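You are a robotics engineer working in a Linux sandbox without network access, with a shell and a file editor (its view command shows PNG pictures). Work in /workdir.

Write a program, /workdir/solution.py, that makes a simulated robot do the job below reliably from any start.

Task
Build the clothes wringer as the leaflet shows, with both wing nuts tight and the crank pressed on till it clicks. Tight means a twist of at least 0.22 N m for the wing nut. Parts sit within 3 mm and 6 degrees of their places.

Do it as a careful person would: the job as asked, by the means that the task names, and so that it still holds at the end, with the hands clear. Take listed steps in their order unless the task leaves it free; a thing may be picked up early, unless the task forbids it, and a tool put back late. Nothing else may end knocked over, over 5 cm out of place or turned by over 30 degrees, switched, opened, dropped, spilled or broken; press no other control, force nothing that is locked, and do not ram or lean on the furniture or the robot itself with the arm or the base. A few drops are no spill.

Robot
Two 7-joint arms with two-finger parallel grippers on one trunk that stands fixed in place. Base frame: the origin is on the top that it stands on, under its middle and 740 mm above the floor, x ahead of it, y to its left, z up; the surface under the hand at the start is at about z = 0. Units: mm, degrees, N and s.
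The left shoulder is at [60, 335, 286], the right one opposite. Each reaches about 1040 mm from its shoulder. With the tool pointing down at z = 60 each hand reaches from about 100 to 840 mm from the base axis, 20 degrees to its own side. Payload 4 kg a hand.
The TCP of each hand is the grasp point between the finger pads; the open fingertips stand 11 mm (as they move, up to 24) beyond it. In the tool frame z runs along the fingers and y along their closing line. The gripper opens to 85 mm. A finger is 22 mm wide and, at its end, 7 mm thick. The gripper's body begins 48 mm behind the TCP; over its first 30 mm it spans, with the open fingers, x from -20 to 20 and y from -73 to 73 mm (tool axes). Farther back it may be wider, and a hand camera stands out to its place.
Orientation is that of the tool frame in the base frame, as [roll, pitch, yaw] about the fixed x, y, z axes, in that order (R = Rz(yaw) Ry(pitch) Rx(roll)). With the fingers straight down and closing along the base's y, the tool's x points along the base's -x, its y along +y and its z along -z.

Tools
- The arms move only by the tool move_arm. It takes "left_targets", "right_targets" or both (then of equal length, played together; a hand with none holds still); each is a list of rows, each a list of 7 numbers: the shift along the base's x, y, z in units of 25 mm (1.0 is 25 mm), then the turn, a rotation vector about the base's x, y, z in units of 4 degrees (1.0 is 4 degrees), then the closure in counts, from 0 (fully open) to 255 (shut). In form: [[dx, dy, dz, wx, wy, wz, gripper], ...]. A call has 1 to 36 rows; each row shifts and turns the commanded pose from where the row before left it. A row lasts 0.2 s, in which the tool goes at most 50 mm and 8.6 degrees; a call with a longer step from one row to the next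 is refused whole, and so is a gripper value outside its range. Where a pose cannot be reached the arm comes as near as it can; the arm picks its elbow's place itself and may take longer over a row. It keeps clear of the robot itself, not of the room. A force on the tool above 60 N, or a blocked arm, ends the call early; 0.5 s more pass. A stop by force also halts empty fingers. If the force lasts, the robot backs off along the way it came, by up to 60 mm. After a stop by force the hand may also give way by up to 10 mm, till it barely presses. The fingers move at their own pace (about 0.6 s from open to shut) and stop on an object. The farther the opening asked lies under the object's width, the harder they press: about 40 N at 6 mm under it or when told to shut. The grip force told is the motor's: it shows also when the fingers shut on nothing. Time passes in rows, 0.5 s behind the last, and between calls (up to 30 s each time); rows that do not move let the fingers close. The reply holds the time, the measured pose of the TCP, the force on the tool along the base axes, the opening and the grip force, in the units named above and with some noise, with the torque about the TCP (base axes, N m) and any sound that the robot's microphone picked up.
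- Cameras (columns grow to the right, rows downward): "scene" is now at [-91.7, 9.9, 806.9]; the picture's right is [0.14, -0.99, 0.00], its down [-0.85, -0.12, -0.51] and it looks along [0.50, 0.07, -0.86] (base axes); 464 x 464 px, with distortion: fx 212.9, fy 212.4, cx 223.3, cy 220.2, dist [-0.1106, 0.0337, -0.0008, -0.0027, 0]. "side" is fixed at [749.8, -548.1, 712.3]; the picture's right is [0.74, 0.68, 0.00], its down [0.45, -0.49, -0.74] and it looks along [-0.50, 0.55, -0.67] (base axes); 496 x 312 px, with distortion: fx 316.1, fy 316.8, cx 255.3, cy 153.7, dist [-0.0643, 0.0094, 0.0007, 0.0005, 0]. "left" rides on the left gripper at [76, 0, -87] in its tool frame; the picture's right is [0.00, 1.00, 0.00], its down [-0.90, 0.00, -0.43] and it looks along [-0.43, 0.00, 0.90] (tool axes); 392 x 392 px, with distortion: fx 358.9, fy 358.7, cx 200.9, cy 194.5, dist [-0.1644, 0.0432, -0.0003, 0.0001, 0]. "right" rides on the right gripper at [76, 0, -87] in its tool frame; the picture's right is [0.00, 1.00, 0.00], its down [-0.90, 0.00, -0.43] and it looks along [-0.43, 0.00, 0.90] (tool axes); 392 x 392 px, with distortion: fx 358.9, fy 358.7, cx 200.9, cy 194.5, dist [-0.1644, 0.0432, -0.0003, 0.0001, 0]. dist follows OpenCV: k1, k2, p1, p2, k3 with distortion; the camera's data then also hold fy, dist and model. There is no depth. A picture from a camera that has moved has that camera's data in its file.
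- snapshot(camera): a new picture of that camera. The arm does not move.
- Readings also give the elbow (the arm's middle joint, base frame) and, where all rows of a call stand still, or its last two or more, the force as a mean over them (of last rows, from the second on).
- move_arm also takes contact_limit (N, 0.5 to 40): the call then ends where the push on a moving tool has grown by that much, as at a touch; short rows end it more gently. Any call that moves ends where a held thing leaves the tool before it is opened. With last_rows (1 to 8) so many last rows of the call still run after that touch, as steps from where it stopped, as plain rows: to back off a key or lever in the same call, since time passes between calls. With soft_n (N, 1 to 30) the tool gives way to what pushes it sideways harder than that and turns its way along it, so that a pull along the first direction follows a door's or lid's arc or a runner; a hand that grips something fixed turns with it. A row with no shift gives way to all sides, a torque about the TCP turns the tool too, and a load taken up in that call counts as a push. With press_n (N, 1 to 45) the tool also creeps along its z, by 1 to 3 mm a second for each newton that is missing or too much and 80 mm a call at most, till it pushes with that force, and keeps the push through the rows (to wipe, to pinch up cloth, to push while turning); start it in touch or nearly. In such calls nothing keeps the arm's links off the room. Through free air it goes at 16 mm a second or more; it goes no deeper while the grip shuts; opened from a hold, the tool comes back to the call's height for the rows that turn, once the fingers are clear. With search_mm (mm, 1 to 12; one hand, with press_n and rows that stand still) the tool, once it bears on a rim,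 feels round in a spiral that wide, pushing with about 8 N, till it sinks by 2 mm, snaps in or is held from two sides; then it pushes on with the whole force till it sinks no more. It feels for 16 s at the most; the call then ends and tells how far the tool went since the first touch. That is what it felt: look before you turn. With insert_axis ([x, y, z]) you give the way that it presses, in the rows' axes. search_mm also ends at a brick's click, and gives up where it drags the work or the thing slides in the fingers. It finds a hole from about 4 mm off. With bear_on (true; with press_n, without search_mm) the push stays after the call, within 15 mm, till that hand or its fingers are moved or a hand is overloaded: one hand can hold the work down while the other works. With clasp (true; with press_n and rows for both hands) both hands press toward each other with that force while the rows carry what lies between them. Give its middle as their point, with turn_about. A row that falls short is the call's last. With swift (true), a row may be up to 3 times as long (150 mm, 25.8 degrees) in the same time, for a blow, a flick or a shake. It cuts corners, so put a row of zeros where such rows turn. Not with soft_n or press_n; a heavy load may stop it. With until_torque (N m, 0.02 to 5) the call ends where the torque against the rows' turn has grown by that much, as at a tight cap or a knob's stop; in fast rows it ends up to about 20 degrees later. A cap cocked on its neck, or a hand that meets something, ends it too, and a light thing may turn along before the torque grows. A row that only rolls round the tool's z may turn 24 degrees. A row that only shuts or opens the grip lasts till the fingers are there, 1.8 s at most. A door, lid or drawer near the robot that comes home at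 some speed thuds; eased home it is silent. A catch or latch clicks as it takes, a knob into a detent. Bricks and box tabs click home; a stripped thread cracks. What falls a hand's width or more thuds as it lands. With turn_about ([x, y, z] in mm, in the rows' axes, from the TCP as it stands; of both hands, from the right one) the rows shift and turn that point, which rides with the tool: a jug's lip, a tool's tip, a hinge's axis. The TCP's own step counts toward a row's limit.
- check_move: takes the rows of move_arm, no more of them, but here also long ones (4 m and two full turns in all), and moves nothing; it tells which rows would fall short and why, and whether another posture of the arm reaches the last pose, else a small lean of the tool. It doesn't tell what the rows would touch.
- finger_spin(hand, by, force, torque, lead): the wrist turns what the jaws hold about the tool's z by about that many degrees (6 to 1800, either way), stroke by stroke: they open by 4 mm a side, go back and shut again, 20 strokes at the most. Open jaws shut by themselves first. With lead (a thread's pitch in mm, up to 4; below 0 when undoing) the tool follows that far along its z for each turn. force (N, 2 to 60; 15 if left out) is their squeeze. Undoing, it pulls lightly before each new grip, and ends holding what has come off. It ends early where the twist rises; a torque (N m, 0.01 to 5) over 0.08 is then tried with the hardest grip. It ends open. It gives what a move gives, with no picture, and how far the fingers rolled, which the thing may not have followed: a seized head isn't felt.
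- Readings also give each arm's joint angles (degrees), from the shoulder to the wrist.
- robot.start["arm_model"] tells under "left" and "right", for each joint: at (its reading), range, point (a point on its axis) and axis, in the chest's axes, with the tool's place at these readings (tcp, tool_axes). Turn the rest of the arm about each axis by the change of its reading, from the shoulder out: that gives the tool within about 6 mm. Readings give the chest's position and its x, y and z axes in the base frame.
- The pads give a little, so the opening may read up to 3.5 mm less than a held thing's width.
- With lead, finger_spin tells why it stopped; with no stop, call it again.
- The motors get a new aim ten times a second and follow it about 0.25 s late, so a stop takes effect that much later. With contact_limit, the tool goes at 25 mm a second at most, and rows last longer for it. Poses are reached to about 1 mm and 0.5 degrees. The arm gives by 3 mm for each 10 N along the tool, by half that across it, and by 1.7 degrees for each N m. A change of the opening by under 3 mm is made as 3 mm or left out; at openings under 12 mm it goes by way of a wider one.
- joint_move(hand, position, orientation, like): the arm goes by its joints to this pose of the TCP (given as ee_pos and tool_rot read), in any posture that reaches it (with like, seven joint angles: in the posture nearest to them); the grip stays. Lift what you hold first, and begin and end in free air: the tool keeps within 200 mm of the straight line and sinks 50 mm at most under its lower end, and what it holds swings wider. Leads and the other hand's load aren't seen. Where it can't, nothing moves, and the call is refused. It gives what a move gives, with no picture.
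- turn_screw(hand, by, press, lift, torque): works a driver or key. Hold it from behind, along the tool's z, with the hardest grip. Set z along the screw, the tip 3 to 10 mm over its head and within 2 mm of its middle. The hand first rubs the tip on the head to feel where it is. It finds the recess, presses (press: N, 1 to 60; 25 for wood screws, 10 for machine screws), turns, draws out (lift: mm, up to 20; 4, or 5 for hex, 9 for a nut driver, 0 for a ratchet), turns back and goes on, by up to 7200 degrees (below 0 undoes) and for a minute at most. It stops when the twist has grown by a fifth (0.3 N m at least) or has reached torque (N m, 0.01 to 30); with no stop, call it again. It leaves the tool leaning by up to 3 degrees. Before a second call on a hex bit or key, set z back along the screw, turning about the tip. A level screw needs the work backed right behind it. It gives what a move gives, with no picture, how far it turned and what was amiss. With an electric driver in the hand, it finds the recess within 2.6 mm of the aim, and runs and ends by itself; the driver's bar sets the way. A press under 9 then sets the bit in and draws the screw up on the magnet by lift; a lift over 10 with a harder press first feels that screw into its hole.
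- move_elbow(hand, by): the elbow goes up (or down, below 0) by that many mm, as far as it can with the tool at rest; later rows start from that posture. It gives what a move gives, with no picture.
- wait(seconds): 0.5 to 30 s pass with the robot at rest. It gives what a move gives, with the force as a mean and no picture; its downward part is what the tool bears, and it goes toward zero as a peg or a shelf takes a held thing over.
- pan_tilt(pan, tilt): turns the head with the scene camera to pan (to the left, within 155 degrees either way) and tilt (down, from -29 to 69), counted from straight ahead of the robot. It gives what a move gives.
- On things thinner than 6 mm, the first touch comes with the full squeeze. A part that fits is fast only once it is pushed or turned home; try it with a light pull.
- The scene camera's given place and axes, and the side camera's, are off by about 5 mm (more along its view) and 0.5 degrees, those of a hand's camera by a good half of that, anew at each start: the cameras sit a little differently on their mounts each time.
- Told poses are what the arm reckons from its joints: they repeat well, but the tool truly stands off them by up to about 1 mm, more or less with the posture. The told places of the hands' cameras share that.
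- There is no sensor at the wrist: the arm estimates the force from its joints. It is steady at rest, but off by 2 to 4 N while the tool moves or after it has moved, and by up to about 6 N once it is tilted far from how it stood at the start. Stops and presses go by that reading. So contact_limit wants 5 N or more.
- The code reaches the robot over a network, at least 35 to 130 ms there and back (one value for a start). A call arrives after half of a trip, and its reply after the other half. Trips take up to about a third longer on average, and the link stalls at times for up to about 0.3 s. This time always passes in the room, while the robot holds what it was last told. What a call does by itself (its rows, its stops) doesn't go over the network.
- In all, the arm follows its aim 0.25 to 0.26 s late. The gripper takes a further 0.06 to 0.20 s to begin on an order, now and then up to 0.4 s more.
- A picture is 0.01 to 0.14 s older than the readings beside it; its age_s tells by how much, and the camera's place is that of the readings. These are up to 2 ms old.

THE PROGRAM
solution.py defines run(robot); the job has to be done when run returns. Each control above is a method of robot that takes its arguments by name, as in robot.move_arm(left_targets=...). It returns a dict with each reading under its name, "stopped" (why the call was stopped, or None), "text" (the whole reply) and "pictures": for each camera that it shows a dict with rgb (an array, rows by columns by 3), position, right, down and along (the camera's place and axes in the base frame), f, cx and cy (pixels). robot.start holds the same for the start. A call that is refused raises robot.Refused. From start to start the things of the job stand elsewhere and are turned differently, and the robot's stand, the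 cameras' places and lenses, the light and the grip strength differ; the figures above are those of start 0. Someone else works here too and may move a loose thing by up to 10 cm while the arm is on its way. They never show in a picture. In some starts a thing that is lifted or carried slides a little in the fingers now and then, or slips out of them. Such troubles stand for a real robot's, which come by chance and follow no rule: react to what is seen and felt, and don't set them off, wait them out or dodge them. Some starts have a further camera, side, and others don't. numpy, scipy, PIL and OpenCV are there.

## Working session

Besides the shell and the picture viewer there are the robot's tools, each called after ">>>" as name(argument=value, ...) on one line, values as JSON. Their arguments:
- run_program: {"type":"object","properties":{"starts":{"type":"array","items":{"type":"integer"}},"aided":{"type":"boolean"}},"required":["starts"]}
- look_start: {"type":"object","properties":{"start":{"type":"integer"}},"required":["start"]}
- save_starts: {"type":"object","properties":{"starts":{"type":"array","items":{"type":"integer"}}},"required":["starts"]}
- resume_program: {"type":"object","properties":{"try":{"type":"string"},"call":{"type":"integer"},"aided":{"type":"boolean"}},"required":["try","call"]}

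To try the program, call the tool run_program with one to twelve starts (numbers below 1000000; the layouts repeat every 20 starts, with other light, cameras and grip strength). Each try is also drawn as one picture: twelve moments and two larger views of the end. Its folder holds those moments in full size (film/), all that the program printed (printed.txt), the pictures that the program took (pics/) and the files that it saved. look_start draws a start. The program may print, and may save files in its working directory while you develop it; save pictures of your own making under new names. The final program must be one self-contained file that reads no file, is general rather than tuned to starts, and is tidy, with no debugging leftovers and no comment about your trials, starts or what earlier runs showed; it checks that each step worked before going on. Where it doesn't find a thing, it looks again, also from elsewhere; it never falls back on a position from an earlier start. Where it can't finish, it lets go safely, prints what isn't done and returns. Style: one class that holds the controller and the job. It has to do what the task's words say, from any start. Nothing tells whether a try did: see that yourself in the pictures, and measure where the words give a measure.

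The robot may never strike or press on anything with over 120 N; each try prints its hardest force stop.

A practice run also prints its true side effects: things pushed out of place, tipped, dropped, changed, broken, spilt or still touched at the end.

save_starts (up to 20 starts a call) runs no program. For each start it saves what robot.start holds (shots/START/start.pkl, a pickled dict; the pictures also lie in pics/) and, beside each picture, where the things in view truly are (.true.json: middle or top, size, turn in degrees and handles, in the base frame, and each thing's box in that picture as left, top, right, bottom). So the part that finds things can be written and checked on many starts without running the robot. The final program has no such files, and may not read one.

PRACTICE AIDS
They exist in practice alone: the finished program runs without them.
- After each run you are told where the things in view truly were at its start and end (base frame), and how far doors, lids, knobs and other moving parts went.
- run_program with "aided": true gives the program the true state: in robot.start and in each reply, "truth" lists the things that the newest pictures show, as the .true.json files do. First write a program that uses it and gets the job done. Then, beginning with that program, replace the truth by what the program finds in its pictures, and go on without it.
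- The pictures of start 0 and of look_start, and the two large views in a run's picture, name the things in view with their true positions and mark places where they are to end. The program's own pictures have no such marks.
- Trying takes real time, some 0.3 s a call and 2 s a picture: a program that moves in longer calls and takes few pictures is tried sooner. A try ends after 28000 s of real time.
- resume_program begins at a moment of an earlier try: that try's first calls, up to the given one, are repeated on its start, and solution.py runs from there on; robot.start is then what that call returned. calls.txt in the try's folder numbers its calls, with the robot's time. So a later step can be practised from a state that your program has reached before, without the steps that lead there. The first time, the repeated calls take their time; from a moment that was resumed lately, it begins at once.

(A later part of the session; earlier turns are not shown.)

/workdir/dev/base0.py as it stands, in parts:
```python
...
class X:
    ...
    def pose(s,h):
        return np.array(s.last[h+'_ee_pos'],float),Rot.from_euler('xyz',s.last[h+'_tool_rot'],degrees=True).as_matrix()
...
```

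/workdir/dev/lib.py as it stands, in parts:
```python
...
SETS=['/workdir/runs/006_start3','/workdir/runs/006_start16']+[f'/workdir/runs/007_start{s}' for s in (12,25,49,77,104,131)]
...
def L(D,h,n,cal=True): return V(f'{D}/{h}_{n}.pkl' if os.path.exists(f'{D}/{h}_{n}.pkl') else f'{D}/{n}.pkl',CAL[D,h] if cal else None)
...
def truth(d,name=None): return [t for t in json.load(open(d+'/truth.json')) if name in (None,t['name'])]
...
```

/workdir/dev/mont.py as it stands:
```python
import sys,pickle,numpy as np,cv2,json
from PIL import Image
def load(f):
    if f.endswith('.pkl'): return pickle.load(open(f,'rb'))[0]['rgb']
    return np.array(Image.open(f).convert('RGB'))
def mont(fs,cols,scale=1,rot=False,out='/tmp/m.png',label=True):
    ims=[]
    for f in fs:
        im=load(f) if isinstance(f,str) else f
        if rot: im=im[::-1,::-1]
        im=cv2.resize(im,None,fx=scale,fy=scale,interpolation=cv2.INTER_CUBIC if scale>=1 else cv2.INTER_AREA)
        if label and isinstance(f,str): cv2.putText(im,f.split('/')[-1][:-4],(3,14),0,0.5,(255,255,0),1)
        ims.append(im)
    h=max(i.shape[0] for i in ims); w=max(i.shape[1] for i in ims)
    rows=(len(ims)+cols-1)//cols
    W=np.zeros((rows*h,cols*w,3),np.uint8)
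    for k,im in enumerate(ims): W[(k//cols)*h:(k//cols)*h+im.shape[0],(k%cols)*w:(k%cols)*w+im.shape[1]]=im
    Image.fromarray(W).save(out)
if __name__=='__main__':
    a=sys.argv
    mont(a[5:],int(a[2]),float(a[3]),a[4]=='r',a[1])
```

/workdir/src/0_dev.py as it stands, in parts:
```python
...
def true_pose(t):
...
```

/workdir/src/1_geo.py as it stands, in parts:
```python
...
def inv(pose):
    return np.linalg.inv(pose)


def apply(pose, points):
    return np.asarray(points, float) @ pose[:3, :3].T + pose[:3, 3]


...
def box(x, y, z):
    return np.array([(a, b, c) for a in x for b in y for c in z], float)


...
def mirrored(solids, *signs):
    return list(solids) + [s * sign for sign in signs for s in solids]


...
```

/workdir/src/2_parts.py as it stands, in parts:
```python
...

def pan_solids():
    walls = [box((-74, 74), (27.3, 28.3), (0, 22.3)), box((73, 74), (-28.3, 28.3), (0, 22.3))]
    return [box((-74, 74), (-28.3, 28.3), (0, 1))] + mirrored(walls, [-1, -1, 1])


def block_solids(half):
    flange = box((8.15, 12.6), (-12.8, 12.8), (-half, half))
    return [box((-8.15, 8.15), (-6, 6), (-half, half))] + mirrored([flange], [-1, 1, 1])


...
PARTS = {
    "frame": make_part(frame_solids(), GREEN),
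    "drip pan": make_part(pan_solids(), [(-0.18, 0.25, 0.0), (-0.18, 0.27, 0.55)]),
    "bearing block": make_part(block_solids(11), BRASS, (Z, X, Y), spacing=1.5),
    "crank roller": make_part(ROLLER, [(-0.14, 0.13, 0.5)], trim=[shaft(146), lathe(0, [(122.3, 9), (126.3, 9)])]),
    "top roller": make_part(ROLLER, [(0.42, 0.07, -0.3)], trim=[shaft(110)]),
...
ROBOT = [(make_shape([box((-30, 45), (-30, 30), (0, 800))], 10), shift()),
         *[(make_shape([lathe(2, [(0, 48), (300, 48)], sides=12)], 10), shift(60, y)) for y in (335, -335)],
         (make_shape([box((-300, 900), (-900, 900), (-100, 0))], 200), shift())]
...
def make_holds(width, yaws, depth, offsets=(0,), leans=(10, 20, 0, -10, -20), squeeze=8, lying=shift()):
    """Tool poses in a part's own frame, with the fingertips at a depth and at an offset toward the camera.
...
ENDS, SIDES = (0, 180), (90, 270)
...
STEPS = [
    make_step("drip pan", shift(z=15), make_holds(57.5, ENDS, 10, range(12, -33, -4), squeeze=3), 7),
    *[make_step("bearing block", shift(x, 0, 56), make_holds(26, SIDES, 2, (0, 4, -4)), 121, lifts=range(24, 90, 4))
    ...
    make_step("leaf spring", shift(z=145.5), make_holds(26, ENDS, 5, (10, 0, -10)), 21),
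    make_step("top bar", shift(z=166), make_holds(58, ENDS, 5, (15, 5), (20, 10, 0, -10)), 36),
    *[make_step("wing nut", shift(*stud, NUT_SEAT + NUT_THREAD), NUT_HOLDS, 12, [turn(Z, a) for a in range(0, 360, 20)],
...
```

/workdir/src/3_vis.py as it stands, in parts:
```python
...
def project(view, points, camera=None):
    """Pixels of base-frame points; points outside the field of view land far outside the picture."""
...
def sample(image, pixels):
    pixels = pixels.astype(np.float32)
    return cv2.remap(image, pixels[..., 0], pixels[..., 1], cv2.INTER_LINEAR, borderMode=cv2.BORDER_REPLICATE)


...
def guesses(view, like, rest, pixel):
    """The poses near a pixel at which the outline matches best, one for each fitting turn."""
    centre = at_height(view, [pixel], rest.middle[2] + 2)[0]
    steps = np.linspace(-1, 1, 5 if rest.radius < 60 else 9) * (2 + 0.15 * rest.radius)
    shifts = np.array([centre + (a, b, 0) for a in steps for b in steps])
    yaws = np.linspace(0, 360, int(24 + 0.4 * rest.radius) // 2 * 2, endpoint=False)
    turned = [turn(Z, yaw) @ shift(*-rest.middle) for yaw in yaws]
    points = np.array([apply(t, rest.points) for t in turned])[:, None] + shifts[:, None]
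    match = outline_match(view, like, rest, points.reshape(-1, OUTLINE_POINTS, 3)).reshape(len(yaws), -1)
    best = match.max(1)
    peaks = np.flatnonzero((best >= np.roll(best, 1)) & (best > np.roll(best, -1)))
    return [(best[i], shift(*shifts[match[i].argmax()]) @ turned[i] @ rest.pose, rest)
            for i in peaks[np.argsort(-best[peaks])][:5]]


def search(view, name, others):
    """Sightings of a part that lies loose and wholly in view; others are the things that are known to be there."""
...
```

View /tmp/a.png

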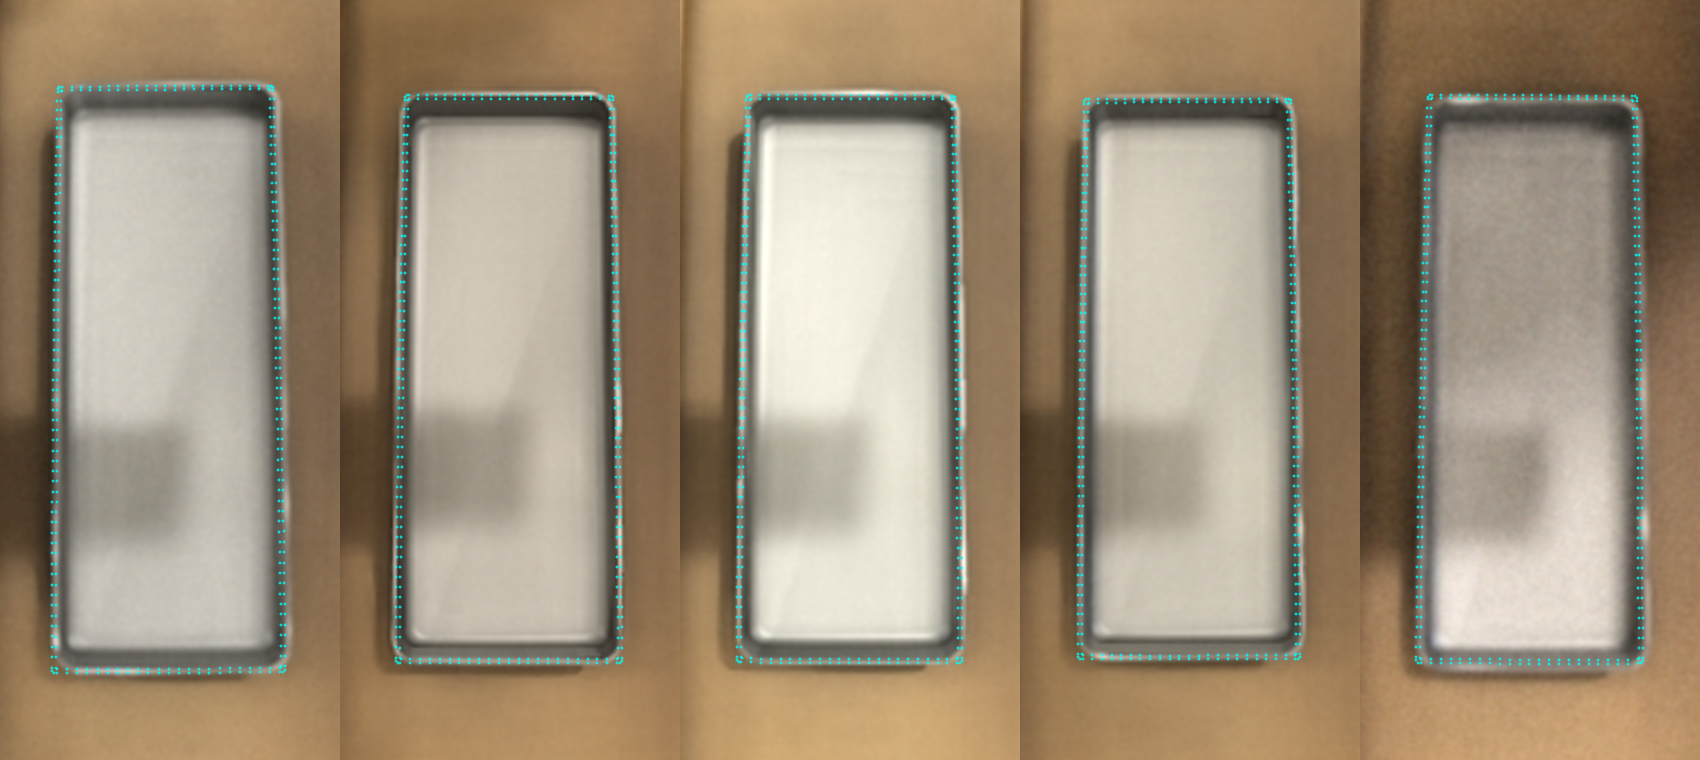

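```bash
cd /workdir; ls runs/010_start3/*.jpg | head -5; cat > /tmp/t1.py <<'EOF'
exec(open('/workdir/dev/lib.py').read())
from scipy.signal import find_peaks
part=PARTS['drip pan']
for D in SETS[:6]:
    v=L(D,'left','drip-pan0'); P=true_pose(truth(D,'drip pan')[0])
    print(D[-8:],apply(inv(P),v.camera[:3,3]))
    for z,lab in ((22,'rim'),(1.5,'floor')):
      out=[]
      for ax,half,oth in ((0,74,np.linspace(-18,18,30)),(1,28,np.linspace(0,60,40))):
        for sg in (1,-1):
            s=np.arange(half-6,half+9,0.05)
            pts=np.zeros((len(s),len(oth),3)); pts[...,ax]=sg*s[:,None]; pts[...,1-ax]=oth; pts[...,2]=z
            g=[sample(sl,project(v,apply(P,pts))) for sl in v.slopes]
            pr=np.sqrt(g[0]**2+g[1]**2).sum(-1).mean(1)
            pk=find_peaks(pr,prominence=0.01)[0]
            out.append(f"{'xy'[ax]}{sg:+d} "+' '.join(f'{s[i]:.1f}({pr[i]:.2f})' for i in pk))
      print('  ',lab,' | '.join(out))
EOF
python3 /tmp/t1.py; python3 dev/mont.py /tmp/a.png 4 1 n $(ls runs/010_start3/*.jpg | head -5 | tail -4)
```

```text
runs/010_start3/o043_pick.jpg
runs/010_start3/o049_held.jpg
runs/010_start3/o054_hover.jpg
runs/010_start3/o059_down.jpg
runs/010_start3/o063_done.jpg
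6_start3 [ 21.91   0.65 290.58]
   rim x+1 69.2(0.29) 73.6(0.20) 75.0(0.25) 77.2(0.15) | x-1 72.7(0.19) 75.0(0.11) | y+1 25.3(0.20) 28.2(0.22) 30.1(0.13) | y-1 24.0(0.22) 26.3(0.14) 28.3(0.34) 32.3(0.08)
   floor x+1 72.8(0.29) 77.5(0.20) 79.1(0.25) 81.4(0.16) | x-1 71.7(0.19) 79.9(0.19) 82.4(0.11) | y+1 27.2(0.20) 30.2(0.22) 32.3(0.14) | y-1 25.9(0.21) 28.4(0.14) 30.5(0.34) 34.8(0.07)
_start16 [ 24.81  -1.32 299.28]
   rim x+1 69.7(0.38) 73.4(0.17) 75.0(0.30) 77.9(0.17) | x-1 72.9(0.42) 74.6(0.20) | y+1 24.1(0.25) 27.0(0.39) 28.7(0.24) | y-1 25.3(0.28) 28.2(0.18) 29.8(0.26) 34.3(0.07)
   floor x+1 69.0(0.03) 73.0(0.38) 77.0(0.17) 78.7(0.31) 81.8(0.17) | x-1 73.7(0.29) 80.1(0.42) 82.0(0.20) | y+1 26.0(0.25) 29.1(0.40) 30.9(0.25) | y-1 27.0(0.27) 30.2(0.17) 31.9(0.26)
_start12 [ 19.3   -0.64 300.36]
   rim x+1 72.4(0.15) 74.5(0.21) 76.1(0.21) | x-1 74.0(0.51) 75.8(0.23) | y+1 24.4(0.27) 27.3(0.41) 29.0(0.26) | y-1 25.0(0.28) 27.8(0.20) 29.5(0.37) 33.5(0.10)
   floor x+1 71.5(0.44) 76.3(0.15) 78.6(0.22) 80.3(0.21) | x-1 72.7(0.33) 80.9(0.52) 82.8(0.23) | y+1 26.2(0.27) 29.4(0.41) 31.2(0.27) | y-1 26.8(0.28) 29.8(0.19) 31.7(0.37) 35.9(0.09)
_start25 [ 21.54   2.   303.91]
   rim x+1 69.5(0.38) 71.8(0.09) 74.0(0.07) 75.6(0.25) 77.9(0.17) | x-1 72.6(0.31) 74.5(0.07) | y+1 25.7(0.22) 28.2(0.29) 30.1(0.17) | y-1 24.2(0.26) 26.6(0.18) 28.3(0.26) 32.6(0.07)
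   floor x+1 73.0(0.38) 75.5(0.09) 77.9(0.07) 79.5(0.25) 82.0(0.17) | x-1 72.2(0.24) 79.5(0.31) 81.4(0.07) | y+1 27.4(0.22) 30.1(0.29) 32.1(0.18) | y-1 26.1(0.26) 28.6(0.18) 30.5(0.26) 35.2(0.07)
_start49 [ 24.88  -2.04 298.86]
   rim x+1 70.0(0.33) 73.7(0.06) 76.0(0.17) 78.2(0.17) | x-1 72.3(0.20) 74.1(0.23) 78.4(0.03) | y+1 26.6(0.28) 28.8(0.13) | y-1 25.6(0.22) 27.9(0.05) 30.0(0.24) 34.0(0.07)
   floor x+1 73.4(0.34) 77.3(0.05) 79.7(0.17) 82.2(0.17) | x-1 73.1(0.15) 79.5(0.19) 81.4(0.22) | y+1 24.0(0.19) 28.7(0.27) 31.1(0.12) | y-1 27.4(0.21) 29.9(0.05) 32.0(0.24)
_start77 [ 19.    -0.12 295.02]
   rim x+1 68.6(0.31) 71.5(0.07) 73.7(0.12) 75.2(0.26) 77.4(0.13) | x-1 72.6(0.19) 75.1(0.12) | y+1 24.9(0.16) 27.3(0.18) 29.6(0.10) | y-1 24.8(0.23) 27.2(0.12) 29.3(0.27) 33.2(0.08)
   floor x+1 72.4(0.31) 75.5(0.07) 77.8(0.11) 79.4(0.27) 81.8(0.13) | x-1 71.6(0.22) 79.5(0.18) 82.2(0.11) | y+1 26.7(0.16) 29.4(0.18) 31.8(0.10) | y-1 26.6(0.22) 29.2(0.11) 31.4(0.27) 35.7(0.07)
```

View /tmp/a.png

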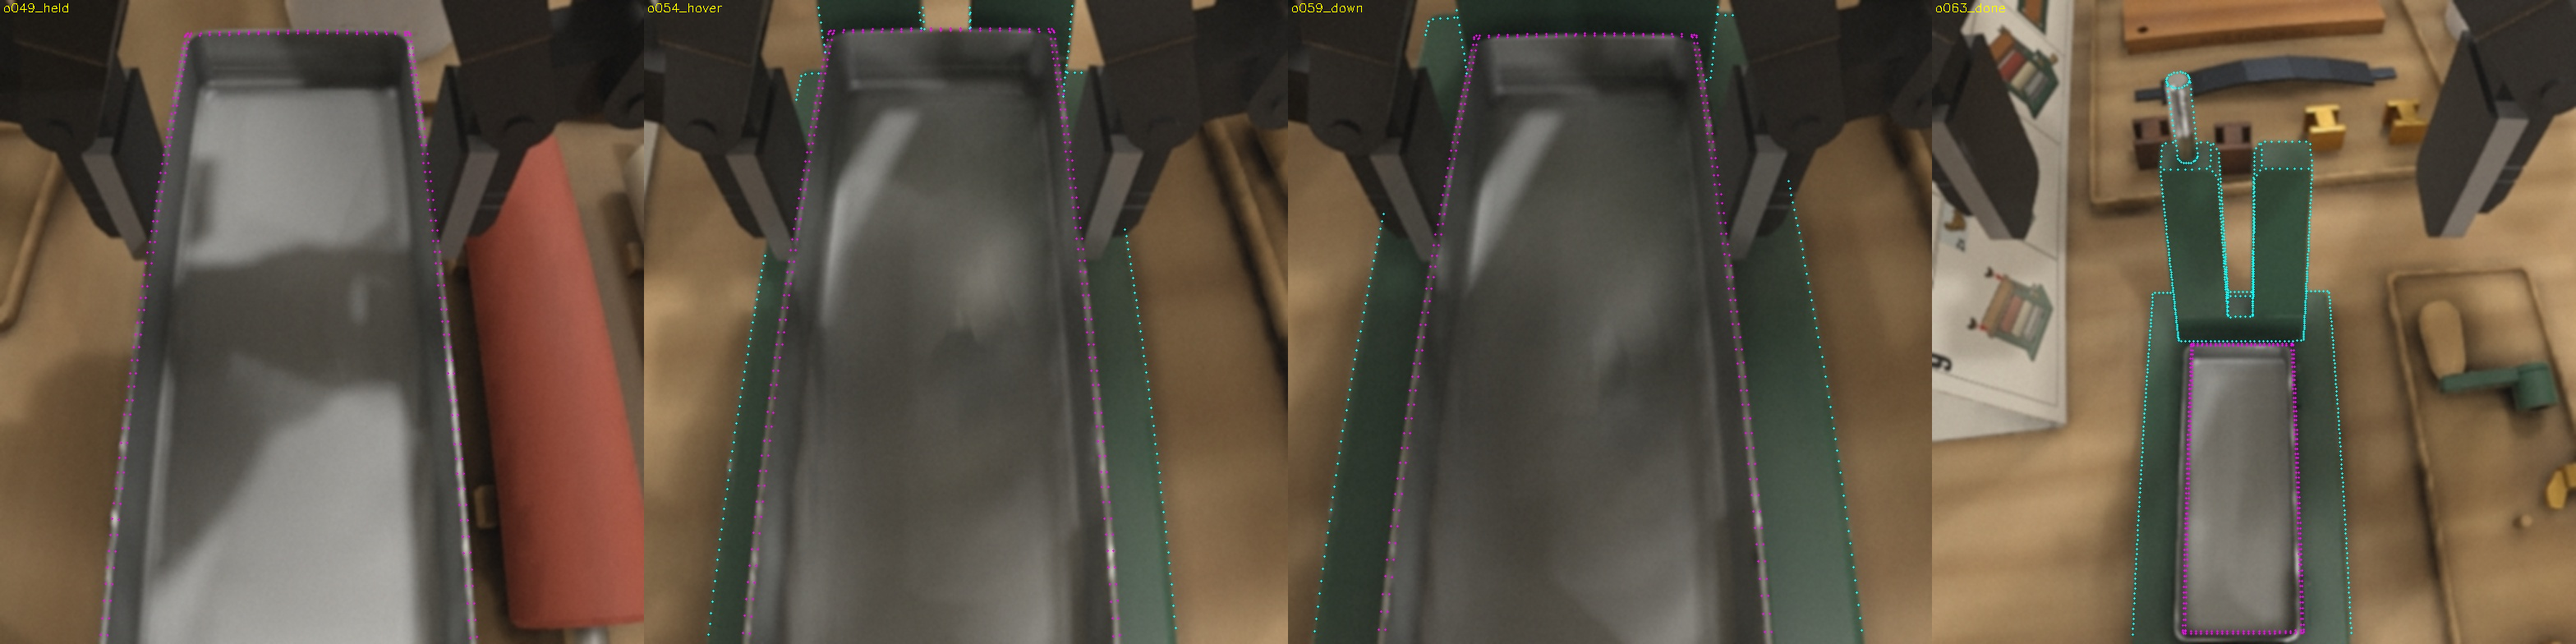

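```bash
cd /workdir; python3 - <<'EOF'
p='/workdir/src/2_parts.py'; s=open(p).read()
a=s.index("def pan_solids"); b=s.index("def block_solids")
s=s[:a]+'''def pan_solids():
    walls = [box((-75, 75), (27.4, 29.1), (0, 22)), box((73.3, 75), (-29.1, 29.1), (0, 22))]
    return [box((-72.6, 72.6), (-26.7, 26.7), (0, 1.8))] + mirrored(walls, [-1, -1, 1])


'''+s[b:]
s=s.replace("make_holds(57.5, ENDS","make_holds(58, ENDS")
open(p,'w').write(s)
p='/workdir/src/3_vis.py'; s=open(p).read()
s=s.replace("rest.middle[2] + 2)","rest.middle[2] + 3)")
open(p,'w').write(s)
EOF
python3 dev/t_find.py | grep -v "false\|runs"; cat > /tmp/t1.py <<'EOF'
exec(open('/workdir/dev/lib.py').read())
part=PARTS['drip pan']
for D in SETS:
    v=L(D,'left','drip-pan0'); P=true_pose(truth(D,'drip pan')[0])
    print([(round(s.score,2),s.pose[:3,3]-P[:3,3]) for s in search(v,'drip pan',ROBOT)[:1]])
EOF
python3 /tmp/t1.py
```

```text
('bearing block', 'best') 16 [1.26 1.34 1.46]
('bearing block', 'good') 56 [1.17 1.32 1.46]
('bearing block', 'wrong') 274 [0.54 0.89 1.21]
('crank', 'best') 8 [1.25 1.27 1.33]
('crank', 'good') 14 [1.15 1.26 1.33]
('crank', 'wrong') 26 [0.52 0.64 0.79]
('crank roller', 'best') 8 [1.31 1.34 1.43]
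('crank roller', 'good') 8 [1.31 1.34 1.43]
('crank roller', 'wrong') 8 [1.18 1.22 1.27]
('drip pan', 'best') 8 [1.19 1.23 1.32]
('drip pan', 'good') 16 [1.19 1.23 1.32]
('drip pan', 'wrong') 4 [0.86 0.93 1.  ]
('frame', 'best') 8 [1.28 1.35 1.42]
('frame', 'good') 16 [1.28 1.35 1.42]
('frame', 'wrong') 2 [0.52 0.52 0.52]
('leaf spring', 'best') 8 [1.44 1.48 1.51]
('leaf spring', 'good') 20 [1.43 1.47 1.51]
('pressure block', 'best') 16 [1.19 1.34 1.39]
('pressure block', 'good') 60 [1.1  1.31 1.39]
('pressure block', 'wrong') 309 [0.6  0.9  1.19]
('top bar', 'best') 8 [1.09 1.37 1.39]
('top bar', 'good') 16 [1.09 1.37 1.39]
('top roller', 'best') 8 [1.32 1.38 1.45]
('top roller', 'good') 18 [1.28 1.38 1.45]
('top roller', 'wrong') 8 [0.88 0.92 1.05]
('wing nut', 'best') 16 [1.12 1.31 1.4 ]
('wing nut', 'good') 45 [0.46 1.28 1.4 ]
('wing nut', 'wrong') 113 [0.54 0.89 1.1 ]
[(np.float64(1.22), array([ 6.57,  0.71, -0.96]))]
[(np.float64(1.41), array([-0.02, -0.55, -0.46]))]
[(np.float64(1.23), array([ 6.24, -0.37, -1.51]))]
[(np.float64(1.23), array([ 6.95,  0.74, -0.87]))]
[(np.float64(1.21), array([ 0.52, -0.55, -0.44]))]
[(np.float64(1.14), array([-9.56,  0.2 , -0.87]))]
[(np.float64(1.29), array([ 0.02, -0.01, -0.81]))]
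[(np.float64(1.13), array([-9.67,  0.37, -0.9 ]))]
```

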